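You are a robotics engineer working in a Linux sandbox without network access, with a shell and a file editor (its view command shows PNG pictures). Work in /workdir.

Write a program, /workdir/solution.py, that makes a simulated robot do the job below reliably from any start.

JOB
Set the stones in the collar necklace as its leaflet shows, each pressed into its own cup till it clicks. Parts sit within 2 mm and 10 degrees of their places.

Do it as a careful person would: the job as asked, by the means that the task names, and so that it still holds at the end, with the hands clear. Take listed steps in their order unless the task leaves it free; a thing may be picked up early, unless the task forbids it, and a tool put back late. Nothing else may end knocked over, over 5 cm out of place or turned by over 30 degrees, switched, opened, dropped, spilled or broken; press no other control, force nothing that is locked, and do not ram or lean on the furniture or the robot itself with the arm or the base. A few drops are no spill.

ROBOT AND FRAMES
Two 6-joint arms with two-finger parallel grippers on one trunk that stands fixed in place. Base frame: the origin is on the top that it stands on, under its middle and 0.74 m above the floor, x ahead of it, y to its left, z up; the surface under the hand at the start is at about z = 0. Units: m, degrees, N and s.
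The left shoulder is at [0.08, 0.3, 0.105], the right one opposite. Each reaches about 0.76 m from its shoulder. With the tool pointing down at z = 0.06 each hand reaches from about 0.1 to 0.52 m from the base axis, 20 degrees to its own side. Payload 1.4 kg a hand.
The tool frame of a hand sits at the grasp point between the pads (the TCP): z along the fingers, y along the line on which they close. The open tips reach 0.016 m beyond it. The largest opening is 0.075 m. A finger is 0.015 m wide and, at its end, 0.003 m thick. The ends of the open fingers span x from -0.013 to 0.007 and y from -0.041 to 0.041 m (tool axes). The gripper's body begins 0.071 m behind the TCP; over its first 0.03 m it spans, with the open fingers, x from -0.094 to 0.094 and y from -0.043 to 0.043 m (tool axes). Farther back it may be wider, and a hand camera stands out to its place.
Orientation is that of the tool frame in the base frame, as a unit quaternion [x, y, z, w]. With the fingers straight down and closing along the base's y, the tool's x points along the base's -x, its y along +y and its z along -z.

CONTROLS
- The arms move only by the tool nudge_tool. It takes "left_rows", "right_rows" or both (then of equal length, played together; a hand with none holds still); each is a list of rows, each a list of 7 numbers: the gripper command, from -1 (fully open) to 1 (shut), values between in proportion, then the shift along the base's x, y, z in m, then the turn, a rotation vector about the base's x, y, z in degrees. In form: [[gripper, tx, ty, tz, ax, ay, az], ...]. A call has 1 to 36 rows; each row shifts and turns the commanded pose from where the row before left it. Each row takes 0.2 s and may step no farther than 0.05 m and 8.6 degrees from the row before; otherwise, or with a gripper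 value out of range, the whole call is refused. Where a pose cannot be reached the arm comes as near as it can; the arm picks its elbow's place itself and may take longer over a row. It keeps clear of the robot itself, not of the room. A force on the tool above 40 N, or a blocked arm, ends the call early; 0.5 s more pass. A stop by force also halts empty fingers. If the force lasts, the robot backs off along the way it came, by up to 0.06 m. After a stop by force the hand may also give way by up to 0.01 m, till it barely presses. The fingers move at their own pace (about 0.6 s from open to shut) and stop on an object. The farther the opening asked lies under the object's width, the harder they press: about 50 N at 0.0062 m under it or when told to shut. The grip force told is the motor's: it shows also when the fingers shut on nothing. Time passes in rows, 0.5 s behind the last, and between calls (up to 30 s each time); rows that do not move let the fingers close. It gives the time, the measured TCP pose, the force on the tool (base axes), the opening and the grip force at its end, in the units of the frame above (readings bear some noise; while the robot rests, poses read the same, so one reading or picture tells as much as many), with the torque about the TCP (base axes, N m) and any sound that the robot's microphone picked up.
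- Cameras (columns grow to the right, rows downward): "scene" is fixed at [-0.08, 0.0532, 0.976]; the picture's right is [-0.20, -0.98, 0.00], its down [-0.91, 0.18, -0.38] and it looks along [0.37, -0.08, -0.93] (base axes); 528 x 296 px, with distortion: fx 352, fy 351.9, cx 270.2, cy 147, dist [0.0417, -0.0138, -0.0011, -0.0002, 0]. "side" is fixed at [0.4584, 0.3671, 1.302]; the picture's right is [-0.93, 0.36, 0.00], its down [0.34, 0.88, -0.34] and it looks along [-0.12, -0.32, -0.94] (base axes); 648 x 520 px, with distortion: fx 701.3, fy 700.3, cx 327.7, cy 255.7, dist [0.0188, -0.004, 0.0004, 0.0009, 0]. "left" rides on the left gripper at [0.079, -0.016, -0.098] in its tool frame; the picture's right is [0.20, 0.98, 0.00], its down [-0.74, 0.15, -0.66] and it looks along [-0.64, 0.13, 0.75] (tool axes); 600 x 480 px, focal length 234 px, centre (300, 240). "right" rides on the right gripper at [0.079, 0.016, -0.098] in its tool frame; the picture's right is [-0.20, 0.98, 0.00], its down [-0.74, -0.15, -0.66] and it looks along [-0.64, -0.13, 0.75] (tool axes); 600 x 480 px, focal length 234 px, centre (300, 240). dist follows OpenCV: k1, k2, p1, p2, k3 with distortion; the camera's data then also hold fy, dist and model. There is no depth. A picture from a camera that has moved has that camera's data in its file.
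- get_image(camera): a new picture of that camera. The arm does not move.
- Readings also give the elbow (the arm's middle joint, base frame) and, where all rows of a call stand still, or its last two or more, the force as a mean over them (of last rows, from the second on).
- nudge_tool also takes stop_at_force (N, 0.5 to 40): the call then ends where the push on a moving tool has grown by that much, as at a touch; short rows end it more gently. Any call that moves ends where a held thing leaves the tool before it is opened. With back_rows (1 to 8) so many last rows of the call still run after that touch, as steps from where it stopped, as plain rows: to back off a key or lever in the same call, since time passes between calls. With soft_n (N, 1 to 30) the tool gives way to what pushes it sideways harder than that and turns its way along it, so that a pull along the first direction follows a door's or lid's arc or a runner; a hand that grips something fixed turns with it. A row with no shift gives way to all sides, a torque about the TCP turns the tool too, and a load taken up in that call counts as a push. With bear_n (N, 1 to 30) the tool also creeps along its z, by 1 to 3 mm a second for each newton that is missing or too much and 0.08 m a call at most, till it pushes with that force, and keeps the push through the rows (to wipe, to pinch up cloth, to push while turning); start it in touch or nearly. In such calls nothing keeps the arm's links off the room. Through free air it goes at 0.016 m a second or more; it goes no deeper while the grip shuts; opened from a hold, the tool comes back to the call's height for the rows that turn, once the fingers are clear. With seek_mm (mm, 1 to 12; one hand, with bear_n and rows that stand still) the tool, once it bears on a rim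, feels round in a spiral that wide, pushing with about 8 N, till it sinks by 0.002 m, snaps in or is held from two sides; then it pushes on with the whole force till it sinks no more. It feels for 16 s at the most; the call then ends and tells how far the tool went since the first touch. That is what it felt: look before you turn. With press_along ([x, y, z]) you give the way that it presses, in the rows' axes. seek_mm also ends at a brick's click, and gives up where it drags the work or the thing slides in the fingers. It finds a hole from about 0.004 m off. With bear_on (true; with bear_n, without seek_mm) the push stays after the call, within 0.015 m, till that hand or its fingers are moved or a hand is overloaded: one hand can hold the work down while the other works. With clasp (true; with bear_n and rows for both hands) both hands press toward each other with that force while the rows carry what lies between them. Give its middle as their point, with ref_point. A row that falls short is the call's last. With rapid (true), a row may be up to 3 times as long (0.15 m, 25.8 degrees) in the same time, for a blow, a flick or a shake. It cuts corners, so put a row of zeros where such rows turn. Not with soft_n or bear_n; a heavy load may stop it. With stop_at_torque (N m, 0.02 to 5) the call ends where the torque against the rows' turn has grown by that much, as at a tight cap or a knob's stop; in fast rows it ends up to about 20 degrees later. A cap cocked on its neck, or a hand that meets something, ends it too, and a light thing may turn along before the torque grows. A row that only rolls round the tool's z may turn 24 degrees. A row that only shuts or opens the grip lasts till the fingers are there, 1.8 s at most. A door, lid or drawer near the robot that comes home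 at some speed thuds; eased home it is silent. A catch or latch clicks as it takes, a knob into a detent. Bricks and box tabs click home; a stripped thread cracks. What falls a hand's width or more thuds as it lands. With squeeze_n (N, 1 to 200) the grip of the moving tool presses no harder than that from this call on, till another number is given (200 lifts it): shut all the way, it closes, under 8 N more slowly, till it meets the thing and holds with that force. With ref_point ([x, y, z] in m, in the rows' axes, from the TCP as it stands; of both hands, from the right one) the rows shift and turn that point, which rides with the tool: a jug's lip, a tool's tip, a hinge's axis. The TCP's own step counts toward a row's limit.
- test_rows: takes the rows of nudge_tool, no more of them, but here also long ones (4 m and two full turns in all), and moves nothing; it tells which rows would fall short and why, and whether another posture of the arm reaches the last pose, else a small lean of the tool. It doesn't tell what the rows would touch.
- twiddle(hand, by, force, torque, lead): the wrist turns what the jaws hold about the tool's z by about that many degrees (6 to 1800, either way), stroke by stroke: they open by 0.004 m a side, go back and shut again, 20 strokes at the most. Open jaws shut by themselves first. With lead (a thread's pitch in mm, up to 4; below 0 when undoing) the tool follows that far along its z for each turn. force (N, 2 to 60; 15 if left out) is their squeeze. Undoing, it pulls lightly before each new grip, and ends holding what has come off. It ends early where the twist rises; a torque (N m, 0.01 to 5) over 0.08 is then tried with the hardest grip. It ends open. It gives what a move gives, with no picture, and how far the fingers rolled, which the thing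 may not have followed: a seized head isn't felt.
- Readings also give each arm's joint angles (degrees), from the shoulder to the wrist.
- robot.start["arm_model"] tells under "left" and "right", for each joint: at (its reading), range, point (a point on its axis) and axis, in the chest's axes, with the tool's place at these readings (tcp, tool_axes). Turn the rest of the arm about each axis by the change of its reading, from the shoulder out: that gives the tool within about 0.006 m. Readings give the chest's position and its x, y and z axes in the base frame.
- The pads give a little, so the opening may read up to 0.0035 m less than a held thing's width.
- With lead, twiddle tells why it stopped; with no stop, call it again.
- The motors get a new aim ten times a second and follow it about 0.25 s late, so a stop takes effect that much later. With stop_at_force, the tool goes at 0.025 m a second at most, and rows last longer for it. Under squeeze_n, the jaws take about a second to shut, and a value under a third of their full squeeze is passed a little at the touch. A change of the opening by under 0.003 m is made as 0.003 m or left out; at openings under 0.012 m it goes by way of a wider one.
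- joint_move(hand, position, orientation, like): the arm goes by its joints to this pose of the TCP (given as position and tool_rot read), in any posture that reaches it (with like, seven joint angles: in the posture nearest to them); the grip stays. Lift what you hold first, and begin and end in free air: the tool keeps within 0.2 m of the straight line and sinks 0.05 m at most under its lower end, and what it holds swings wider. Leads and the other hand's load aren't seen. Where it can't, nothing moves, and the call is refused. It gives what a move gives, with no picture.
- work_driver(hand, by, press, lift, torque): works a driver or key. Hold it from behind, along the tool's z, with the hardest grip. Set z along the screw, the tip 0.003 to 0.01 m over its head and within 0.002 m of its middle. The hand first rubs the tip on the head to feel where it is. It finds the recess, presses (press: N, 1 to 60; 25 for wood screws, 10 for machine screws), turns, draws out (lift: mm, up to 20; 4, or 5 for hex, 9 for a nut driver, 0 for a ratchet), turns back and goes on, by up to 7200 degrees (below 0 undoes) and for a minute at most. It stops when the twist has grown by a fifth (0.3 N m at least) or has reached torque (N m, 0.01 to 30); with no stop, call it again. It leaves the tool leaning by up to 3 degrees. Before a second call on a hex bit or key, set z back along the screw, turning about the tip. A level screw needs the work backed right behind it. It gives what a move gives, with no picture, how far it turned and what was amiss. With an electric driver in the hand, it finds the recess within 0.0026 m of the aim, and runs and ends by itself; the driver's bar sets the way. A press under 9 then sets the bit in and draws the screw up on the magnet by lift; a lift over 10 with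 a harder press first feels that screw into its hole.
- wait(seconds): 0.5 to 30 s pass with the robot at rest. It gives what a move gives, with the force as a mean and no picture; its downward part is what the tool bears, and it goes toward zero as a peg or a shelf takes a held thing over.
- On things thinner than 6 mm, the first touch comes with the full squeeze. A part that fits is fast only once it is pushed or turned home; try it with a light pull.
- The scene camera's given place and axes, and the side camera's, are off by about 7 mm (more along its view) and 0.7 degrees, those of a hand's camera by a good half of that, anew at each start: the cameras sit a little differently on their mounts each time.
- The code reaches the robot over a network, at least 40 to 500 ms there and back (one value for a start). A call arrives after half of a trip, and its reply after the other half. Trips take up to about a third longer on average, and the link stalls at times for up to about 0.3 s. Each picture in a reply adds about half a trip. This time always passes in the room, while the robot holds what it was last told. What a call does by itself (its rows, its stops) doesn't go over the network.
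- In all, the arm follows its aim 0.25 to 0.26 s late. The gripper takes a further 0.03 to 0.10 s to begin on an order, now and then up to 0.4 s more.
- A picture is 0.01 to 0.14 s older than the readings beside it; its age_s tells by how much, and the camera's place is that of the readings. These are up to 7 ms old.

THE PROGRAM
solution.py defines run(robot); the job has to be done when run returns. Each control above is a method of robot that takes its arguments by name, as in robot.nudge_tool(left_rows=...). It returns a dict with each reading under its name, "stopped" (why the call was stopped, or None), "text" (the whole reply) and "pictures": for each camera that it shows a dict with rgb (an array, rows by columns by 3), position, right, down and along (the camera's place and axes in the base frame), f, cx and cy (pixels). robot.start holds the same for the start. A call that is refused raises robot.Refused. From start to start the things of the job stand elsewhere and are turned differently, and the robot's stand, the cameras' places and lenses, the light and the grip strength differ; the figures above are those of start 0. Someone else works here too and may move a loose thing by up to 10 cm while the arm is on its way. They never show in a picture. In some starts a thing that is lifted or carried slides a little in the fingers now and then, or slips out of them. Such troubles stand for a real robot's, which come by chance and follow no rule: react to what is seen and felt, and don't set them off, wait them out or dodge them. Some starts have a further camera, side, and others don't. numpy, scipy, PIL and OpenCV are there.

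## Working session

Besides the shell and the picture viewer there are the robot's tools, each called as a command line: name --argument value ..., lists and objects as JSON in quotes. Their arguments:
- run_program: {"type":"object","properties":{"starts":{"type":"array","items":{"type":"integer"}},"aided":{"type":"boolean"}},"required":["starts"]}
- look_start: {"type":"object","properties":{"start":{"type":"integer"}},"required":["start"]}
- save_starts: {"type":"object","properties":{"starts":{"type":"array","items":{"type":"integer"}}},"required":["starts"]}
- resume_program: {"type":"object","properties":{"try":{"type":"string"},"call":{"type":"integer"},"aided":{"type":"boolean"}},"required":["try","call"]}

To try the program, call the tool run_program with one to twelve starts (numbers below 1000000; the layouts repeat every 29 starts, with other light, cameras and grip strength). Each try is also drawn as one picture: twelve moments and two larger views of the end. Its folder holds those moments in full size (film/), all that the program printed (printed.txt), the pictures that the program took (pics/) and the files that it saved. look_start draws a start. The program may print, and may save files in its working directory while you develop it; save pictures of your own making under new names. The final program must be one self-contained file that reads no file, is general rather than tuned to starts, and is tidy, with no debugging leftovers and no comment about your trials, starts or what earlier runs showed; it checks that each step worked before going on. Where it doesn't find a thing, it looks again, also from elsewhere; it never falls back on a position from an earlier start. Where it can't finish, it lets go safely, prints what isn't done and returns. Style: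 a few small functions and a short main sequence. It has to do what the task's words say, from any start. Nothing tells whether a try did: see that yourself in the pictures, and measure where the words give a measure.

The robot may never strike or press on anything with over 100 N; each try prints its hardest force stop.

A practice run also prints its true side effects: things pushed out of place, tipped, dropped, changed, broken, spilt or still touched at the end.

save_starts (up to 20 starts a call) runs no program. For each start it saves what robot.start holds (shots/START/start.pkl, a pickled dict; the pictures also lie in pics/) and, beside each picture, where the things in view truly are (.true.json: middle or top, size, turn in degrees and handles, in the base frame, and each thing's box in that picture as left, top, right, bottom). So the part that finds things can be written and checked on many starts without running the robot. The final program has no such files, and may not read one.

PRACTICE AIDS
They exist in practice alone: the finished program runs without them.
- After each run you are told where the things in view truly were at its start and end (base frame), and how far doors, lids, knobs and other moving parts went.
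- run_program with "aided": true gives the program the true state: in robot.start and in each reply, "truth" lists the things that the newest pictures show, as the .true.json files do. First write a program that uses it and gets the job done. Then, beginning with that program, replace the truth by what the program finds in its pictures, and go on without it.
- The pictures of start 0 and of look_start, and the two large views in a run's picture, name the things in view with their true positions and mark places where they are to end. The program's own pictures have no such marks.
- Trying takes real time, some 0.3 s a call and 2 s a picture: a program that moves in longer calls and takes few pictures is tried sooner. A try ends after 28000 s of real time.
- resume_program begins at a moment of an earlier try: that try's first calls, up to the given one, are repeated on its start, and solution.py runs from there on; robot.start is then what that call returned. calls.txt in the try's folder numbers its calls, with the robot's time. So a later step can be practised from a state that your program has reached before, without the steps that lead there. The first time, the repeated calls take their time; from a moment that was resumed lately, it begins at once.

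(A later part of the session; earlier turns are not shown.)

```bash
cd /workdir && cat hand.py
```

```text
from survey import *

# ---------------------------------------------------------------- a hand

STICTION = np.radians([0.2, 0.7, 0.6, 0.4, 0.5, 0.4])
TUCKED = np.radians([0, 0, 90, 80, 90, 0])
PARKED = np.radians([-45, -15, 100, 80, 90, 0])
BALLS, BALL_GAPS = np.array([[80, -19, -119], [-18, 46, -60], [-18, -35, -60]]) * MM, np.array([63, 77, 80]) * MM
STANDS = np.r_[[0.045 * UP], at_height(0.045 * circle(np.arange(0, 360, 60)), 0.045),      # for looking at a place
               at_height(0.09 * circle(np.arange(0, 360, 40)), 0.05)]
WIDEST = 0.075
RANDOM = np.random.default_rng(0)


class View:
    """A hand camera's picture with the poses that go with it."""

    def __init__(self, rgb, tool, mount, hidden, agreeing):
        self.light, self.tint = tints(rgb)
        self.white = np.percentile(self.light[::4, ::4], 90)
        self.tool, self.camera, self.hidden, self.agreeing = tool, tool @ mount, hidden, agreeing
        self.doubt = 0.5 + 1.2 * np.exp(-agreeing / 50)      # pixels


class Hand:
    def __init__(self, robot, side, board, stones):
        self.robot, self.side, self.reply, self.stones = robot, side, robot.start, stones
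        self.chain = Chain(robot.start, side)
        self.aim = self.q = self.chain.first
        self.opening, self.snaps = WIDEST, 0
        self.held = None      # a stone whose pose is in the tool frame
        self.forget(board)

    def forget(self, board):
        """Begins to learn anew where the hand is, from the board's rough pose."""
        start = self.robot.start
        mount = inv(read_pose(start, self.side)) @ picture_pose(start['pictures'][self.side])
        self.calibration, self.knows_fingers = Calibration(self.chain, board, mount), False

    def learn_fingers(self):
        """Finds the camera's place on the hand, from the fingers against the table."""
        for heading in (22, 50, -10, 80):
            if not self.knows_fingers and self.travel(self.around_foot(0.2, 68, 0.09, heading, -5)):
                seen = []
                for opening in (0.03, WIDEST):
                    self.set_opening(opening)
                    seen.append(self.calibration.see_fingers(self.picture().mean(2, dtype=np.float32), self.width()))
                self.knows_fingers = all(seen)

    def listen(self, reply):
        """Counts the stones that click in, less those that pop out."""
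        heard = str(reply.get('heard'))
        self.snaps += ('snap' in heard or 'click' in heard) - ('pop' in heard)
        return reply

    def call(self, name, **arguments):
        self.reply = self.listen(getattr(self.robot, name)(**arguments))
        self.q = self.chain.solve(read_pose(self.reply, self.side))

    def width(self):
        return self.reply[self.side + '_grip_width']

    def holding(self):
        """Whether fingers told to shut have stopped on something."""
        return self.width() > 10 * MM

    def pose(self, q=None):
        return self.calibration.tool(self.q if q is None else q, self.calibration.x)

    def joints(self, target):
        return self.calibration.joints(target)

    def board(self):
        return inv(self.calibration.base(self.calibration.x))

    def collar(self):
        return self.calibration.collar(self.calibration.x)

    def outward(self, place):
        """The level way from the arm's foot to a place."""
        return (place - apply(inv(self.board()), self.chain.points[0])) * LEVEL

    def reach(self, place):
        return length(self.outward(place))

    def clearance(self, points, but=None):
        """How far each point is from all that is known, but for one stone."""
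        if len(points) > 500 and points.ndim > 2:
            return np.concatenate([self.clearance(part, but) for part in np.array_split(points, 2)])
        distances = np.minimum(ground_distance(points, RIM_Z), fixture_distance(points, self.board()))
        low = points[..., 2] < 0.07
        for stone in self.stones:
            if stone is not but:
                distances[low] = np.minimum(distances[low], post_distance(points[low], *stone.post()))
        return distances

    def room(self, poses):
        """The room to spare around the hand and its load at each of these poses."""
        load = self.held.corners()[::3] if self.held else HAND[:0]
        skin = np.r_[HAND + max(self.opening, self.width()) * HAND_SPREAD, load]
        return (self.clearance(apply(poses, skin)) - np.r_[HAND_ROOM, [2 * MM] * len(load)]).min(-1)

    def crowding(self, q):
        """How near camera and gripper come to their own upper arm in each posture: about 1 where they touch."""
        poses, points, _ = self.chain.links(q)
        balls = apply(poses, BALLS * [1, 1 if self.side == 'left' else -1, 1]) - points[:, 1, None]
        along = unit(points[:, 2] - points[:, 1])[:, None]
        gaps = length(balls - np.maximum(dot(balls, along), 0)[..., None] * along) - BALL_GAPS
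        return np.exp(-gaps.min(-1) / (7 * MM))

    def effort(self, poses, openings, but=None):
        """How awkward it is to work at each pose, for want of room or of joint travel; endless where it can't be."""
        q, effort = self.joints(poses), np.full(len(poses), np.inf)
        margin = np.minimum(self.chain.margin(q), self.chain.margin(self.joints(moved(poses, 0.03 * UP))))
        fit = margin > 2.5
        points = apply(poses[fit], HAND + np.broadcast_to(openings, len(poses))[fit, None, None] * HAND_SPREAD)
        room = (self.clearance(points, but) - HAND_ROOM).min(-1)
        stretch = np.exp((q[fit, 2] - np.radians(25)) / -0.3)
        effort[fit] = np.where(room > 0, 4 * np.exp(-room / (2 * MM)) + 4 * np.exp(-margin[fit] / 8)
                               + 12 * self.crowding(q[fit]) + 4 * stretch, np.inf)
        return effort

    def rows(self, path, rest=0):
        poses = self.chain.pose(np.array([self.aim, *path]))
        steps = [gap(b, a) for a, b in zip(poses, poses[1:])] + [np.zeros(6)] * rest
        grip = float(np.clip(1 - 2 * self.opening / WIDEST, -1, 1))
        return [[grip, *step[:3].tolist(), *np.degrees(step[3:]).tolist()] for step in steps]

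    def play(self, path, rest=0, **options):
        """Runs through joint postures, a row each. Tells whether all of them ran."""
        rows = self.rows(path, rest)
        for k in range(0, len(rows), 36):
            self.call('nudge_tool', **{self.side + '_rows': rows[k:k + 36]}, **options)
            if self.reply['stopped']:
                self.aim = self.q
                return False
        self.aim = path[-1] if len(path) else self.aim
        return True

    def anchor(self):
        """In free air, brings the robot's command back in step with the aim, after stops and pushes."""
        pose = self.chain.pose(self.aim)
        try:
            self.call('joint_move', hand=self.side, position=pose[:3, 3].tolist(), like=self.reply[self.side + '_joint angles'],
                      orientation=Rotation.from_matrix(pose[:3, :3]).as_quat().tolist())
        except self.robot.Refused:
            self.aim = self.q

    def press(self, forces):
        """Presses down with each force in turn till something clicks; then eases off."""
        snaps = self.snaps
        for force in forces:
            if self.snaps > snaps or not self.play([], rest=12, bear_n=force, press_along=[0, 0, -1]):
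                break
        self.play([], rest=18, bear_n=2, soft_n=3, press_along=[0, 0, -1])
        self.aim = self.q

    def objection(self, path):
        """What the robot finds wrong with this path, where it leads near the robot itself; else nothing."""
        tcp = self.chain.pose(np.array(path))[:, :3, 3]
        if length((tcp[:, None] - ARM_FEET)[..., :2]).min() > 0.26 and length(tcp[:, :2]).min() > 0.2:
            return ''
        rows = self.rows([path[k] for k in np.unique(np.linspace(0, len(path) - 1, 36).astype(int))])
        return self.robot.test_rows(**{self.side + '_rows': rows})['text'].partition('fall short')[2]

    def between(self, a, b, step=0.03):
        """Postures evenly spaced from a to b."""
        poses = self.chain.pose(np.linspace(a, b, 7))
        steps = np.array([gap(p, o) for o, p in zip(poses, poses[1:])])
        count = 6 * max(length(steps[:, :3]).max() / step, np.degrees(length(steps[:, 3:]).max()) / 7.5)
        return list(np.linspace(a, b, int(count) + 2)[1:])

    def route(self, q, beyond=()):
        """Postures that lead to q through free air, or None. The postures beyond have to be allowed too."""
        if self.chain.margin(np.array([q, *beyond])).min() < 1:
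            return None
        spare = min(self.room(self.pose(np.array([self.aim, q]))).min(), 0.012) - 2 * MM
        for share in (0, 0.1, 0.2, 0.35, 0.6, 1):
            stops = [end + share * (TUCKED - end) * [0, 1, 1, 1, 1, 0] for end in (self.aim, q)]
            stops = [self.aim, *stops, q] if share else stops
            path = sum((self.between(a, b) for a, b in zip(stops, stops[1:])), [])
            objection = self.objection([*path, *beyond]) if self.room(self.pose(np.array(path))).min() > spare else 'no room'
            if not objection or 'no clear posture' in objection:
                return None if objection else path
        return None

    def travel(self, target):
        """Goes to a pose in free air. Tells whether it got there."""
        path = self.route(self.joints(target)) if self.room(target) > 0 else None
        return path is not None and self.play(path, rest=3)

    def choose(self, targets, ways_in, costs):
        """The cheapest target that has a route to where its way in begins: its index and that route."""
        postures, costs = self.joints(targets), costs + RANDOM.uniform(0, 0.5, len(costs))
        for _ in range(80):
            if not np.isfinite(costs).any():
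                break
            k = np.argmin(costs)
            path = self.route(self.joints(moved(targets[k], -ways_in[k])), [postures[k]])
            if path is not None:
                return k, path
            costs[length(postures - postures[k]) < 0.06] = np.inf
        return None, None

    def line(self, target, step=8 * MM):
        """Postures along the straight way to a pose nearby, as far as they can be reached."""
        start = self.pose(self.aim)
        way = gap(target, start)
        shares = np.linspace(0, 1, int(max(length(way[:3]) / step, length(way[3:]) / 0.1)) + 2)[1:, None]
        path = self.joints(moved(start, shares * way[:3], shares * way[3:]))
        return list(path[np.cumprod(self.chain.margin(path) > 0.3) > 0])

    def shift(self, by, rest=0):
        return self.play(self.line(moved(self.pose(self.aim), by)), rest)

    def lift_off(self):
        """Rises straight up from a touch."""
        self.play(self.line(moved(self.pose(), 0.025 * UP)), rest=3)
        self.anchor()

    def shiver(self, path, sizes):
        """The path with a swing about it: as that dies, the sticking joints end near the middle of their friction."""
        levers = self.chain.slopes(path[-1]) * STICTION[:, None] * [1, 1, 2]
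        signs = min(((1, 1, a, b, c, 1) for a in (1, -1) for b in (1, -1) for c in (1, -1)),
                    key=lambda s: length(s @ levers))
        low, high = self.chain.limits.T
        return [np.clip(q + STICTION * signs * size * (-1) ** k, low + 0.01, high - 0.01)
                for k, (q, size) in enumerate(zip(path, sizes))]

    def ease_to(self, target):
        path = [self.aim, *self.line(target)]
        return self.play(path[1:-1] + self.shiver(path[-1:] * 15, np.linspace(2.2, 0, 15)), rest=1)

    def settle(self, target, tolerance, tries=5):
        """Comes to rest at a pose nearby, checked by eye. Gives the last view, or None where it was stopped."""
        goal = target
        for gain in (0.8, 0.6, 0.5, 0.4, 0.4)[:tries]:
            if not self.ease_to(goal):
                return None
            view = self.look()
            error = gap(target, view.tool)
            if length(error[:3] / tolerance) < 1:
                break
            goal = moved(goal, gain * error[:3], 0.5 * gain * error[3:])
        return view

    def picture(self):
        picture = self.listen(self.robot.get_image(camera=self.side))['pictures'][self.side]
        self.q = self.chain.solve(picture_pose(picture) @ inv(self.calibration.nominal_mount))
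        return picture['rgb']

    def look(self, touching=False):
        rgb, c = self.picture(), self.calibration
        hidden = hand_mask(c.mount(c.x), self.width())
        solids = [stone.corners() for stone in self.stones]
        solids += [apply(self.pose(), self.held.corners())] if self.held else []
        camera = c.camera(self.q, c.x)
        solids = [solid for solid in solids if apply(inv(camera), solid)[:, 2].min() > 0.02]
        x, agreeing = c.see_kit(rgb.mean(2, dtype=np.float32), hidden | covered(camera, solids, 3), self.q, touching)
        return View(rgb, c.tool(self.q, x), c.mount(x), hidden, agreeing)

    def look_around(self, place, count, earlier=()):
        """Close views of a place from different sides."""
        stand, yaw, tilt = combinations(range(len(STANDS)), np.arange(0, 360, 24), [-30, -5, 15, 32])
        poses = pointing(place + STANDS[stand], yaw, tilt)
        mount, postures = self.calibration.mount(self.calibration.x), self.joints(poses)
        sights, self.opening = (poses @ mount)[:, :3, 3] - place, WIDEST
        shown = in_view(hand_mask(mount, self.opening, 30), project(poses @ mount, [place])[:, 0], 50)
        usable = shown & (self.chain.margin(postures) > 3)
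        usable[usable] = self.room(poses[usable]) > 6 * MM
        costs = 300 * length(sights) + 15 * (stand > 6) + 60 * self.crowding(postures)
        views = []
        for _ in range(25):
            if len(views) == count or not usable.any():
                break
            novelty = np.min([angle(sights, view.camera[:3, 3] - place) for view in [*earlier, *views]]
                             + [np.full(len(poses), 60)], 0)
            worth = novelty - costs - 0.12 * np.degrees(np.abs(postures - self.aim).max(1))
            k = np.argmax(np.where(usable, worth, -np.inf))
            if self.travel(poses[k]):
                views.append(self.look())
            usable &= length(postures - postures[k]) > 0.4
        return views

    def around_foot(self, reach, bearing, height, heading, tilt):
        """A pose given from the arm's foot, with angles counted toward the other arm."""
        inward = -1 if self.side == 'left' else 1
        place = np.r_[self.chain.points[0, :2] + reach * circle(inward * bearing), height]
        return inv(self.board()) @ pointing(place, inward * (bearing + heading), tilt)

    def set_opening(self, opening, rest=4):
        self.opening = opening
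        return self.play([], rest)

    def park(self):
        path = self.route(PARKED) if np.abs(self.aim - PARKED).max() > 0.01 else []
        return path is not None and self.play(path)
```

```bash
cd /workdir && cat job.py
```

```text
from hand import *
import copy

# ---------------------------------------------------------------- ways to hold a stone

TIP = FINGER[0, 0, 2]
GAP = 4 * MM           # between an open finger and the stone
NEAR_FOOT = 0.14       # within this reach an arm is in its own way, and in the other's
# Directions in the stone's plane along which the fingers can close, and how unsure each is.
CLOSINGS = dict(round=dict.fromkeys(range(0, 180, 15), 0),
                square={**dict.fromkeys(range(0, 180, 15), 16), 30: 10, 60: 10, 120: 10, 150: 10, 45: 0, 135: 0},
                oval={**dict.fromkeys(range(0, 180, 15), 14), 75: 8, 105: 8, 0: 5, 90: 0},
                drop={**dict.fromkeys(range(60, 121, 15), 1), 90: 0, 45: 6, 135: 6, 30: 11, 150: 11})
NARROWEST = dict(round=16 * MM, square=17 * MM, oval=21.5 * MM, drop=18.6 * MM)
SYMMETRY = dict(round=15, square=90, oval=180, drop=360)
TILT_COST = [0, 20, 35, 50, 90, 105, 115, 180], [0, 3, 10, 26, 30, 36, 48, 60]      # a stone rights itself from up to 40 degrees
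SPOTS = np.c_[tuple(combinations(np.arange(-0.1, 0.09, 0.02), np.r_[-0.22:-0.12:0.02, 0.14:0.23:0.02], [MAT_Z]))]


def grasps(stone):
    """Tool poses in the stone's frame that grip it from above, its width in each, and how unsure each is."""
    up, found = stone.pose[2, :3], []
    spin = np.degrees(np.arctan2(up[1], up[0])) * (stone.cut == 'round')
    closings = [(np.r_[circle(a + spin), 0], UP, 5.4 * MM * UP, flaw) for a, flaw in CLOSINGS[stone.cut].items()]
    for across, along, centre, flaw in closings + [(UP, np.array([1, 0, 0]), MIDDLE[stone.cut], 14)]:
        extent = (SHAPE[stone.cut] - centre) @ across
        centre = centre + across * (extent.max() + extent.min()) / 2
        side, turn, aside, depth = combinations([1, -1], np.arange(0, 360, 5), [-3, 0, 3], [-2.8, -2, -0.8, 0.5, 2, 4, 6])
        y, z = side[:, None] * across, circle(turn) @ [along, np.cross(along, across)]
        holds = frame(np.stack([np.cross(y, z), y, z], -1), centre) @ frame(p=np.c_[aside, 0 * side, depth] * MM - TIP * UP)
        x, _, z = apply(inv(holds), centre + np.linspace(-5, 5, 21)[:, None] * MM * along).T - TIP * UP[:, None, None]
        touched = (np.clip(np.min([-z, 6.2 * MM - x, x + 5.4 * MM - 0.89 * z], 0) / MM, 0, 1)).sum(0) / 2      # mm
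        good = (touched > 1.8) & (holds[:, :3, 2] @ up < -0.6) & ((depth >= 2) | (along is UP))
        found.append((holds[good], np.full(good.sum(), np.ptp(extent)),
                      flaw + 5 * np.exp((2.8 - touched[good]) / 1.5) + 0.1 * np.abs(aside[good])))
    return [np.concatenate(part) for part in zip(*found)]


def rough_grasps(stone, outward):
    """The like for grips from any side and off the middle, good enough to fetch a stone from a tight spot."""
    yaw, tilt, lean, short, depth = combinations(np.arange(0, 360, 10), np.r_[-40:5:5, 10, 20, 30], [-10, 0, 10],
                                                 [-3, 0, 3, 6], [-2, 1, 2.5])
    tips = stone.middle() + (short[:, None] * unit(outward) - depth[:, None] * UP) * MM
    holds = inv(stone.pose) @ pointing(tips, yaw, tilt) @ frame(rot(np.radians(lean)[:, None] * [1, 0, 0])) @ frame(p=-TIP * UP)
    widths = 2 * np.abs(apply(inv(holds), SHAPE[stone.cut])[..., 1]).max(1)
    return holds, widths, 24 + 0.3 * np.abs(lean) + np.abs(short) - 2 * depth


def rightings(cut, holds, openings):
    """Ways to set a held stone down nearer upright: for each hold, tool poses over level ground and their costs."""
    axis = holds[:, 2, :3]
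    amounts = np.minimum(np.arange(0, 61, 2.5), angle(axis, -UP)[:, None])
    turns = rot(np.radians(amounts)[..., None] * unit(np.cross(axis, -UP))[:, None])
    poses = pointing(np.zeros(3), np.zeros(())) @ frame(turns)
    stones, up = poses @ inv(holds)[:, None], np.swapaxes(poses[..., 2, :3], 1, 2)
    lowest = (SHAPE[cut] @ np.swapaxes(stones[..., 2, :3], 1, 2)).min(1) + stones[..., 2, 3]
    skin = (HAND + openings[:, None, None] * HAND_SPREAD) @ up - HAND_ROOM[:, None]
    height = np.maximum(-lowest, 1.2 * MM - skin.min(1))
    middle, fall = turned(stones[..., :3, :3], MIDDLE[cut]) + stones[..., :3, 3], (height + lowest) / MM
    costs = np.interp(angle(stones[..., :3, 2], UP), *TILT_COST) + 0.8 * (height + middle[..., 2]) / MM + 0.03 * amounts
    return moved(poses, middle * [-1, -1, 0] + height[..., None] * UP), np.where(fall < 6, costs, np.inf)


def slant_cost(poses):
    return (angle(poses[..., :3, 2], -UP) / 15) ** 2


def bare_height(holds):
    """How much of the stone stands out under the fingertips."""
    return apply(holds, FINGER[0])[..., 2].min(-1)


class Cup:
    def __init__(self, colour, distance, bearing):
        self.colour, self.place = colour, np.r_[cup_place(distance, bearing), PLATE_Z]
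        self.stone, self.presses = None, 0
        self.seats = frame(spun(np.arange(0, 360, SYMMETRY[CUT[colour]])), self.place)

    def effort(self, hand, holds, openings, above=0.0):
        """For each hold and each seat, how awkward it is to put the stone in."""
        poses = moved((hand.collar() @ self.seats @ holds[:, None]).reshape(-1, 4, 4), above * UP)
        costs = hand.effort(poses, np.repeat(openings, len(self.seats))) + 2 * slant_cost(poses)
        near_rim = 10 * np.exp((5.6 * MM - bare_height(holds)) / (0.5 * MM))
        return costs.reshape(-1, len(self.seats)) + np.where(near_rim < 10, near_rim, np.inf)[:, None]


# ---------------------------------------------------------------- handling one stone

def inspect(hand, stone):
    """Finds the stone's pose from close by. Tells whether it is there; None where the hand gets too few views of it."""
    views = []
    for count in (3, 2):
        views += hand.look_around(stone.middle(), count, views)
        if len(views) < 2:
            return None
        pose, score, lead = fit_stone(stone.colour, stone.middle(), views, 12 * MM)
        if lead > 0.05 and score > 0.35:
            break
    if score < (0.28 if stone.colour in HUE else 0.32) or colour_match(stone.colour, pose, views) < 0.3:
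        return False
    stone.pose = pose
    return bool(fixture_distance(stone.middle(), hand.board()) > 4 * MM)


def still_there(stone, view):
    """Tells whether the view shows the stone where it should be, and takes up a small difference."""
    view = copy.copy(view)
    view.doubt = 0.3
    poses, scores = align(stone.colour, stone.pose[None], [view], ([1.5 * MM, 1.5 * MM, 0.3 * MM], 0.01))
    if scores[0] < 0.15 or colour_match(stone.colour, poses[0], [view]) < 0.25:
        return False
    stone.pose = poses[0]
    return True


def grip_costs(hand, stone, holds, widths, flaws):
    targets = stone.pose @ holds
    return flaws + hand.effort(targets, widths + 2 * GAP, stone) + 0.3 * slant_cost(targets) + 8 * np.abs(targets[:, 2, 1])


def rate_grasps(hand, stone, cup):
    """The holds open to this hand, the stone's width in each, and their costs with what has to follow."""
    holds, widths, flaws = found = grasps(stone)
    costs = grip_costs(hand, stone, *found)
    if hand.reach(stone.middle()) < NEAR_FOOT or np.isinf(costs).all():
        holds, widths, flaws = map(np.concatenate, zip(found, rough_grasps(stone, hand.outward(stone.middle()))))
        costs = grip_costs(hand, stone, holds, widths, flaws)
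    best, openings = np.argsort(costs)[:min(np.isfinite(costs).sum(), 3000)], widths + 2 * GAP
    onward = 20 + np.minimum(rightings(stone.cut, holds[best], openings[best])[1].min(1), 200)
    if cup and stone.tilt() < 10:
        some = np.flatnonzero((flaws[best] < 11) & (bare_height(holds[best]) > 6.8 * MM))[:2400 // len(cup.seats)]
        hand.stones.remove(stone)
        onward[some] = np.minimum(onward[some], cup.effort(hand, holds[best[some]], openings[best[some]]).min(1))
        hand.stones.append(stone)
    return holds[best], widths[best], costs[best] + onward


def plan_grasp(hand, stone, cup, daring):
    """A good hold that the hand can get to, the stone's width there and the route; or None. Daring widens the choice."""
    holds, widths, costs = rate_grasps(hand, stone, cup)
    targets, hand.opening = stone.pose @ holds, NARROWEST[stone.cut] + 2 * GAP
    k, path = hand.choose(targets, 0.03 * targets[:, :3, 2], costs + daring * np.sin(holds[:, :3, 1] @ RANDOM.normal(0, 2, 3)))
    return None if path is None else (holds[k], widths[k], path)


def pick(hand, stone, hold, width, path):
    """Grips the stone and lifts it. Tells whether the hand has it."""
    hand.opening = width + 2 * GAP
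    if not hand.play(path, rest=3) or not still_there(stone, hand.look()):
        return False
    view = hand.settle(stone.pose @ hold, np.array([1.5, 1.5, 1]) * MM)
    around = view and length(gap(stone.pose @ hold, view.tool)[:3]) < GAP
    if around and hand.set_opening(0, rest=5) and hand.holding() and hand.width() < width + 2 * MM:
        hand.held = Stone(stone.colour, inv(hold))
        shift, across = apply(inv(view.tool), stone.middle()) - hand.held.middle(), hand.held.corners()[:, 1]
        hand.held.pose[:3, 3] += [shift[0], -(across.min() + across.max()) / 2, shift[2]]
        hand.stones.remove(stone)
        hand.shift(0.012 * UP)
        hand.shift(-0.025 * hand.pose()[:3, 2], rest=3)
        return True
    hand.set_opening(width + 2 * GAP)
    hand.shift(-0.035 * hand.pose()[:3, 2])
    return False


def check_hold(hand, view):
    """Finds how the stone lies between the fingers, where it may have slid. Tells whether it is still there."""
    held, view = hand.held, copy.copy(view)
    view.doubt = 0.2
    across = unit(np.cross(view.camera[:3, 3] - apply(view.tool, held.middle()), view.tool[:3, 1]))
    slides = np.array([0, -2, 2, -4, 4]) * MM
    spread = np.array([1, 0.3, 0.6]) * MM, [0.015, 0.02, 0.015 if held.cut in ('round', 'square') else 0.04]
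    poses, scores = align(held.colour, moved(view.tool @ held.pose, slides[:, None] * across), [view], spread, view.tool[:3, :3])
    held.pose = inv(view.tool) @ poses[np.argmax(scores - 15 * np.abs(slides))]
    return hand.holding()


def let_go(hand):
    """Opens the fingers a little and draws them back. Gives the stone as it was let go."""
    stone, hand.held = hand.held, None
    stone.pose = hand.pose() @ stone.pose
    hand.set_opening(hand.width() + 2 * GAP + MM)
    hand.shift(-0.02 * hand.pose()[:3, 2] + 0.015 * UP, rest=2)
    hand.stones.append(stone)
    return stone


def put_down(hand, hands):
    """Sets the held stone on a free spot that is handy for the hands, as upright as it can. Tells whether it had it still."""
    check_hold(hand, hand.look())
    opening = hand.width() + 2 * GAP + MM
    poses, costs = (part[0] for part in rightings(hand.held.cut, inv(hand.held.pose)[None], np.array([opening])))
    free = np.min([length((SPOTS - stone.middle())[:, :2]) for stone in hand.stones] + [np.ones(len(SPOTS))], 0)
    worth = (8 * np.exp((0.03 - free) / 0.015) + 10 * length(SPOTS - hand.pose()[:3, 3]) + 1e3 * (free < 0.028)
             + sum(((one.reach(SPOTS) - 0.3) / 0.06) ** 2 for one in hands))
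    ways = np.unique(np.minimum(costs, 500).round(2), return_index=True)[1][:16:2]
    spot, way, yaw = combinations(np.argsort(worth)[:12], ways, np.arange(0, 360, 20))
    targets = frame(spun(yaw), SPOTS[spot] + MM * UP) @ poses[way]
    costs = hand.effort(targets, opening) + worth[spot] + np.minimum(costs[way], 500)
    k, path = hand.choose(targets, np.broadcast_to(-0.03 * UP, (len(targets), 3)), costs)
    if path is not None and hand.play(path):
        hand.settle(targets[k], np.array([4, 4, 1.2]) * MM, tries=2)
    elif hand.holding():
        hand.shift(-min(hand.clearance(apply(hand.pose(), hand.held.corners())).min(), hand.room(hand.pose()) + MM) * UP, rest=3)
    return hand.holding() and bool(let_go(hand))


def touch_down(hand):
    """Lowers the hand till the stone bears lightly on what is under it. Gives the view from there."""
    path = np.linspace(hand.aim, hand.joints(moved(hand.pose(hand.aim), -16 * MM * UP)), 15)[[*range(15), 14, 14, 14, 14]]
    hand.play(hand.shiver(path, np.r_[[1.2] * 15, 0.9, 0.6, 0.3, 0]), rest=1)
    return hand.look(touching=True)


def lower_into(hand, cup, seat):
    """Lowers the held stone into its cup, aiming anew while it lands on the rim. Tells whether it is in."""
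    drift = 0.6 * MM * unit(hand.outward(cup.place))      # the arm creeps outward as it sinks
    for attempt in range(4):
        view = hand.look()
        if not check_hold(hand, view) or view.agreeing < 60:
            break
        hold = inv(hand.held.pose)
        if np.isinf(cup.effort(hand, hold[None], [hand.width() + 2 * GAP], 2 * MM)[0, seat]):
            break
        above = moved(hand.collar() @ cup.seats[seat] @ hold, 6.3 * MM * UP - drift)
        if not hand.settle(above, np.array([0.7, 0.7, 2]) * MM) or not hand.holding():
            break
        view = touch_down(hand)
        base, sight = apply(view.tool, hand.held.pose[:3, 3]), view.camera[:3, 3] - cup.place
        miss = (base - apply(hand.collar(), cup.place)) * LEVEL
        if base[2] + length(miss) < RIM_Z + 0.3 * MM * (attempt + 1):
            return True
        drift += 0.4 * miss * min(1, 2.5 * MM / length(miss))
        # The rim's height tells how far off along the line of sight the stone was taken to be.
        hand.held.pose[:3, 3] += 0.5 * (RIM_Z - base[2]) / sight[2] * sight @ view.tool[:3, :3]
        hand.lift_off()
    return False


def insert(hand, cup):
    """Takes the held stone to its cup and presses it home. Tells whether it clicked."""
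    hold, snaps = inv(hand.held.pose), hand.snaps
    costs = cup.effort(hand, hold[None], [hand.width() + 2 * GAP], MM)[0]
    seat, path = hand.choose(hand.collar() @ cup.seats @ hold, np.tile(-0.025 * UP, (len(costs), 1)),
                             np.where(costs < 30, costs, np.inf))
    if path is not None and hand.play(path, rest=3) and lower_into(hand, cup, seat):
        hand.press([10, 16, 23, 30][:3 + (cup.presses > 1)] if hand.snaps == snaps else [])
        cup.presses += 1
        if hand.snaps <= snaps:
            hand.lift_off()
    return hand.snaps > snaps


def set_stone(hand, cup):
    """Sets the held stone in the cup and lets go of it. Tells whether that worked."""
    if not insert(hand, cup):
        return False
    cup.stone, seats = let_go(hand), hand.collar() @ cup.seats
    cup.stone.pose = seats[np.argmin(angle(seats[:, :3, 0], cup.stone.pose[:3, 0]))]
    hand.anchor()
    return True


# ---------------------------------------------------------------- the job

SURVEY = np.array([(0.3, 48, 0.1, 90, -25), (0.41, 40, 0.09, 90, -15), (0.4, 15, 0.09, 90, -15), (0.28, 22, 0.1, 90, -25),
                   (0.27, -5, 0.11, 90, -25), (0.3, 10, 0.11, -90, -25), (0.3, 40, 0.1, -90, -25), (0.25, 68, 0.1, -90, -25)])
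OVER_COLLAR = np.array([(-0.05, 0.04, 0.1, -60, 10), (0, 0.03, 0.08, 10, 15), (-0.02, 0, 0.08, -110, 25), (-0.03, 0, 0.1, -70, 15)])
TIME_LIMIT = 12000     # s


class Stuck(Exception):
    pass


class Job:
    def __init__(self, robot):
        self.robot, self.stones, self.doubted, self.surveys = robot, [], [], 0
        board = find_board(list(robot.start['pictures'].values()))
        self.hands = [Hand(robot, side, board, self.stones) for side in ('left', 'right')]
        self.cups = [Cup(*cup) for step in LEAFLET for cup in step]

    def use(self, hand):
        """Readies an arm for work and clears the other out of its way. Tells whether that worked."""
        hand.anchor()
        return all(other.park() for other in self.hands if other is not hand)

    def calibrate(self, hand):
        """Teaches the hand where it truly is, from its fingers and the collar. Gives its views of the collar."""
        side = 1 if hand.side == 'left' else -1
        for again in range(4):
            if again and hand.park():
                fixed = [camera for camera in ('scene', 'side') if camera in self.robot.start['pictures']]
                hand.forget(find_board([self.robot.get_image(camera=camera)['pictures'][camera] for camera in fixed]))
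            hand.learn_fingers()
            hand.opening = WIDEST
            poses = OVER_COLLAR * [1, side, 1, side, 1] + again * RANDOM.uniform(-1, 1, OVER_COLLAR.shape) * [0.01, 0.01, 0, 9, 2]
            views = [hand.look() for pose in poses if hand.travel(pointing(pose[:3], *pose[3:]))]
            if hand.knows_fingers and sum(view.agreeing > 100 for view in views) >= 2:
                return views
        raise Stuck('the collar is not to be found')

    def survey(self):
        """Looks over the table with both hands, each time from other places, and lists the loose stones anew."""
        views = []
        for hand in self.hands:
            self.use(hand)
            views += self.calibrate(hand)
            for pose in SURVEY + bool(self.surveys) * RANDOM.uniform(-1, 1, SURVEY.shape) * [0.02, 8, 0, 20, 4]:
                views += [hand.look()] if hand.travel(hand.around_foot(*pose)) else []
        self.surveys += 1
        self.stones[:] = [cup.stone for cup in self.cups if cup.stone]
        for colour in sorted(CUT, key='white'.__eq__):
            count = sum(cup.colour == colour and not cup.stone for cup in self.cups)
            taken = [stone.middle() for stone in self.stones]
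            self.stones += find_stones(colour, count, views, hand.board(), taken, self.doubted) if count else []

    def next_stone(self, cup):
        """A loose stone that lies in the cup's way, else the nearest one for it, else None."""
        loose = [stone for stone in self.stones if all(stone is not other.stone for other in self.cups)]
        wanted = [stone for stone in loose if stone.colour == cup.colour or length((stone.middle() - cup.place)[:2]) < 0.04]
        return min(wanted, key=lambda stone: length(stone.middle() - cup.place), default=None)

    def hands_for(self, stone, cup):
        """The hands that reach the stone, the better first."""
        hands = sorted(self.hands, key=lambda hand: hand.reach(stone.middle()))
        if hands[0].reach(stone.middle()) < NEAR_FOOT or hands[1].reach(stone.middle()) > 0.66:
            return hands[:1]
        return sorted(hands, key=lambda hand: rate_grasps(hand, stone, cup)[2].min(initial=500) + 10 * hand.reach(stone.middle()))

    def advance(self, stone, cup, daring):
        """Sets the stone in the cup, or else lays it down to be gripped anew. Tells whether it is known where it is."""
        goal = cup if stone.colour == cup.colour else None
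        for hand in self.hands_for(stone, goal)[::-1 if daring % 3 == 2 else 1]:
            there = inspect(hand, stone) if self.use(hand) else None
            if there is False:
                self.doubted.append(stone.middle())
                return False
            plan = there and plan_grasp(hand, stone, goal, daring)
            if plan and not pick(hand, stone, *plan):
                self.doubted.append(stone.middle())
                return True
            if plan:
                as_planned = goal and stone.tilt() < 10 and abs(plan[1] - 1.5 * MM - hand.width()) < 1.5 * MM
                next_hand = min(self.hands, key=lambda other: other.reach(cup.place))
                kept = as_planned and set_stone(hand, cup) or hand.holding() and put_down(hand, [hand, next_hand])
                hand.held = None
                return kept
        self.doubted.append(stone.middle())
        return True

    def count_clicks(self):
        """Where a stone was heard to pop out again, takes the one nearest to a hand for loose."""
        filled = [cup for cup in self.cups if cup.stone]
        if filled and len(filled) > sum(hand.snaps for hand in self.hands):
            min(filled, key=lambda cup: min(length(hand.pose()[:3, 3] - cup.place) for hand in self.hands)).stone = None

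    def fill(self, cup, attempts):
        """Works at a cup till its stone has clicked in."""
        for attempt in attempts:
            if cup.stone:
                break
            if max(hand.reply['time_s'] for hand in self.hands) > TIME_LIMIT:
                raise Stuck('it is taking too long')
            stone = self.next_stone(cup)
            known = stone and self.advance(stone, cup, max(attempt - 3, 0))
            self.count_clicks()
            if not cup.stone and (not known or attempt % 6 == 5):
                self.survey()

    def fill_all(self, cups):
        """Fills these cups, coming back to those that gave trouble."""
        for attempts in (range(7), range(7, 14), range(14, 21)):
            for cup in cups:
                self.fill(cup, attempts)
        if not all(cup.stone for cup in cups):
            raise Stuck('a stone of this step could not be set')

    def finish(self):
        """Takes the hands clear and reports what is left undone."""
        for hand in self.hands:
            if hand.held:
                put_down(hand, [hand])
            hand.park()
        for cup in self.cups:
            if not cup.stone:
                print(f'Not done: the {cup.colour} stone for the cup at {(cup.place[:2] / MM).round()} mm on the board.')


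def run(robot):
    job = Job(robot)
    try:
        job.survey()
        for count in np.cumsum([len(step) for step in LEAFLET]):
            job.fill_all(job.cups[:count])
    except (Stuck, robot.Refused) as trouble:
        print('Stopped:', trouble)
    job.finish()
```

```bash
cd /workdir && ls runs/029_start98 && grep -n -E "^ *(27[0-6])\b" runs/029_start98/calls.txt | cut -c1-600; cat runs/029_start98/printed.txt | tail -20; cat xdev.py
```

```text
calls.txt
film
film.png
log.txt
pics
printed.txt
solution.py
views.pkl
270:270 528.1 s nudge_tool
271:271 531.0 s nudge_tool
272:272 535.2 s nudge_tool
273:273 536.2 s nudge_tool
274:274 538.2 s nudge_tool
275:275 539.0 s joint_move
276:276 540.7 s joint_move
real 1642s cpu 101s sim 1710s calls 915 pics 307
"dev harness: logs what the job does against the truth (aided runs)"
import pickle, time, glob, json, os, sys, functools, traceback
import job as J, hand as HM
from job import *
np.set_printoptions(linewidth=200,suppress=True,precision=1)
def boards(): return {int(k):np.array(v) for k,v in json.load(open('/workdir/tmp/boards.json')).items()}
def true_place(t,s): return np.array(t['centre'])-boards()[int(s)%29]
S=dict(depth=0,truth=None,pic=0,stack=[],t=0,file=None,views=None,b=None,heard=[],ncall=0)
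def say(*a):
    if S['file']: print(f"{S['t']:6.0f} #{S['ncall']:<4d} "+'  '*len(S['stack'])+' '.join(str(x) for x in a),file=S['file'],flush=True)
class Spy:
    def __init__(s,r): s.r=r; s.start=r.start; s.Refused=r.Refused
    def __getattr__(s,n):
        f=getattr(s.r,n)
        def g(**k):
            S['ncall']+=1
            try: r=f(**k)
            except s.Refused as e: say('REFUSED',n,str(e)[:200]); raise
            S['t']=r.get('time_s',S['t']); S['last']=r
            if n=='get_image': S['pic']+=1; S['truth']=r.get('truth') or S['truth']; S['rgb']=list(r['pictures'].values())[0]['rgb']
            if n=='test_rows':
                if 'fall short' in r['text']: say('oracle no',r['text'][r['text'].find('('):][:70])
            else:
                if r.get('stopped'): say('STOPPED',r['stopped'][:170])
                if r.get('heard'): say('HEARD',r['heard'])
                if 'fell short' in r['text'] or 'fall short' in r['text']: say('SHORT',r['text'][:200])
            if 'bear_n' in k:
                side='left' if 'left_rows' in k else 'right'; say('bear',k['bear_n'],r.get(side+'_mean force'),r[side+'_position'])
            return r
        return g
def mm(v): return (np.asarray(v)*1000).round(1)
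def vs(colour,pose):
    p=apply(pose,[4.7*MM*(CUT[colour]=='drop'),0,7.4*MM]); out=f'{colour} {mm(p)} tilt {angle(pose[:3,2],UP):.0f} yaw {np.degrees(np.arctan2(pose[1,0],pose[0,0])):.0f}'
    T=[t for t in S['truth'] or [] if t['name'].startswith(colour) and 'stone' in t['name']]
    if T:
        t=min(T,key=lambda t:length(np.array(t['centre'])-S['b']-p)); out+=f" | true{mm(np.array(t['centre'])-S['b']-p).round()} tilt {t['tilt']} yaw {t['yaw']:.0f}"
    return out
def wrap(owner,name,before=None,after=None):
    f=getattr(owner,name)
    @functools.wraps(f)
    def g(*a,**k):
        if before: say(name,before(*a,**k))
        S['stack'].append(name); t0=time.process_time()
        try: r=f(*a,**k)
        finally: S['stack'].pop()
        if after: say(name+':',after(r,*a,**k))
        return r
    setattr(owner,name,g)
def dump(kind,**d):
    if S['views']: pickle.dump(dict(kind=kind,**d),S['views']); S['views'].flush()
def install():
    look=Hand.look
    def look2(self,*a,**k):
        v=look(self,*a,**k); v.id=S['pic']
        dump('view',id=v.id,call=S['ncall'],side=self.side,tool=v.tool,camera=v.camera,agreeing=v.agreeing,width=self.width(),stack=list(S['stack']),truth=S['truth'],q=self.q,aim=self.aim,x=self.calibration.x.copy(),board=self.board(),
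             held=self.held and (self.held.colour,self.held.pose.copy()),stones=[(s.colour,s.pose.copy()) for s in self.stones],force=self.reply[self.side+'_wrist_force'],b=S['b'])
        S['view']=v
        if k.get('touching'): say('touch',v.id,v.agreeing,'base',mm((v.tool@self.held.pose)[:3,3]),'F',self.reply[self.side+'_wrist_force'],vs(self.held.colour,v.tool@self.held.pose))
        if 'settle' in S['stack']: say('look',v.id,v.agreeing,'err',mm(gap(S['target'],v.tool)[:3]),np.degrees(gap(S['target'],v.tool)[3:]).round(1),'lag',np.degrees(self.aim-self.q).round(1))
        return v
    Hand.look=look2
    settle=Hand.settle
    def settle2(self,target,*a,**k): S['target']=target; return settle(self,target,*a,**k)
    Hand.settle=settle2; wrap(Hand,'settle')
    def fitted(r,colour,place,views,*a,**k):
        dump('fit',colour=colour,place=place,views=[v.id for v in views],pose=r[0],score=r[1],lead=r[2],truth=S['truth'],b=S['b'],stack=list(S['stack']))
        return f'{[(v.id,v.agreeing) for v in views]} score {r[1]:.2f} lead {r[2]:.2f} match {colour_match(colour,r[0],views):.2f} '+vs(colour,r[0])
    wrap(J,'fit_stone',None,fitted)
    wrap(J,'inspect',None,lambda r,h,s,*a,**k:f'{h.side} {r}')
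    wrap(J,'still_there',None,lambda r,s,v:f'{r} {v.id} {v.agreeing} '+vs(s.colour,s.pose))
    def planned(r,h,s,c,*a):
        if not r: return 'NONE'
        T=s.pose@r[0]; return f"reach {h.reach(s.middle()):.2f} slant {angle(T[:3,2],-UP):.0f} lean {np.degrees(np.arcsin(T[2,1])):.0f} w {r[1]*1e3:.1f} tip {mm(apply(r[0],TIP*UP))} q {np.degrees(h.joints(T)).round()}"
    wrap(J,'plan_grasp',None,planned)
    wrap(J,'pick',None,lambda r,h,*a:f'{r} width {h.width()} '+(f'held {mm(h.held.middle())}' if h.held else ''))
    def held(r,h,v):
        dump('hold',view=v.id,colour=h.held.colour,pose=v.tool@h.held.pose)
        return f'{r} {v.id} {v.agreeing} held {mm(h.held.middle())} axis {h.held.pose[:3,2].round(2).tolist()} F {h.reply[h.side+"_wrist_force"]} base {mm((v.tool@h.held.pose)[:3,3])} '+vs(h.held.colour,v.tool@h.held.pose)
    wrap(J,'check_hold',None,held)
    wrap(J,'insert',lambda h,c:f'cup {mm(c.place)} collar {mm(h.collar()[:2,3])}',lambda r,*a:r)
    wrap(J,'put_down',lambda *a:'')
    so=Hand.set_opening
    def so2(self,o,*a,**k):
        r=so(self,o,*a,**k)
        if o==0: say('shut',self.width())
        return r
    Hand.set_opening=so2
    sf=Calibration.see_fingers
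    def sf2(*a):
        r=sf(*a)
        if not r: say('FINGERS NOT SEEN')
        return r
    Calibration.see_fingers=sf2
    wrap(Job,'calibrate',None,lambda r,j,h:f'{h.side} {[v.agreeing for v in r]}')
    wrap(J,'let_go',None,lambda r,h:f'{r.colour} {mm(r.middle())} tilt {r.tilt():.0f} slant {angle(h.pose()[:3,2],-UP):.0f}')
    wrap(Hand,'press',None,None)
    wrap(J,'set_stone',None,lambda r,h,c:f'{r} '+('SET' if c.stone else 'NOT SET'))
    wrap(Job,'survey',lambda j:'',lambda r,j:'\n'+'\n'.join('            '+vs(s.colour,s.pose) for s in j.stones))
    wrap(Job,'advance',lambda j,s,c,d:f'======== {c.colour} {mm(c.place[:2])} {d} from {s.colour} {mm(s.middle())}',lambda r,*a:r)
def harness(robot,run):
    S['file']=open('log.txt','w'); S['views']=open('views.pkl','wb'); S['truth']=robot.start.get('truth')
    p=find_board(list(robot.start['pictures'].values()))[:3,3]; S['b']=np.array([round((p[0]-.31)/.05)*.05+.31,round((p[1]+.02)/.05)*.05-.02,0])
    import re; m=re.search(r'start(\d+)',os.getcwd())
    if m: S['b']=boards()[int(m[1])%29]
    install(); t0=time.time()
    try: run(Spy(robot))
    except Exception: say(traceback.format_exc()); print(traceback.format_exc()[-600:])
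    print(f"real {time.time()-t0:.0f}s cpu {time.process_time():.0f}s sim {S['t']:.0f}s calls {S['ncall']} pics {S['pic']}")
def load(n,s):
    d=glob.glob(f'/workdir/runs/{n:03d}_start{s}')[0]; f=open(d+'/views.pkl','rb'); out=[]
    while True:
        try: out.append(pickle.load(f))
        except Exception: break
    pics=sorted(glob.glob(d+'/pics/*.png'),key=lambda p:int(os.path.basename(p).split('_')[0])); pics=[p for p in pics if int(os.path.basename(p).split('_')[0])>0]
    V={e['id']:e for e in out if e['kind']=='view'}
    for e in V.values(): e['path']=pics[e['id']-1] if e['id']<=len(pics) else None
    return V,[e for e in out if e['kind']!='view']
def view(e):
    rgb=cv2.imread(e['path'])[...,::-1].copy(); mount=inv(e['tool'])@e['camera']
    v=View(rgb,e['tool'],mount,hand_mask(mount,e['width']),e['agreeing']); v.rgb=rgb; v.id=e['id']; return v
def overlay(v,cut,pose,half=30,z=3,gain=True):
    c=project(v.camera,apply(pose,[MIDDLE[cut]]))[0]
    im=cv2.resize(cv2.getRectSubPix(v.rgb,(2*half,2*half),tuple(map(float,c)))[...,::-1],None,fx=z,fy=z,interpolation=cv2.INTER_CUBIC)
    im=np.clip(im*min(3,230/np.percentile(im,97)),0,255).astype(np.uint8).copy()
    pts,n=outlines(cut,pose[None],v.camera); px=(project(v.camera,pts[0])-c)*z+half*z-0.5
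    for p,ok in zip(px,unhidden(v,pts[0])): cv2.circle(im,tuple((p*16).astype(int).tolist()),14,(0,255,255) if ok else (0,0,255),-1,cv2.LINE_AA,4)
    return im
```

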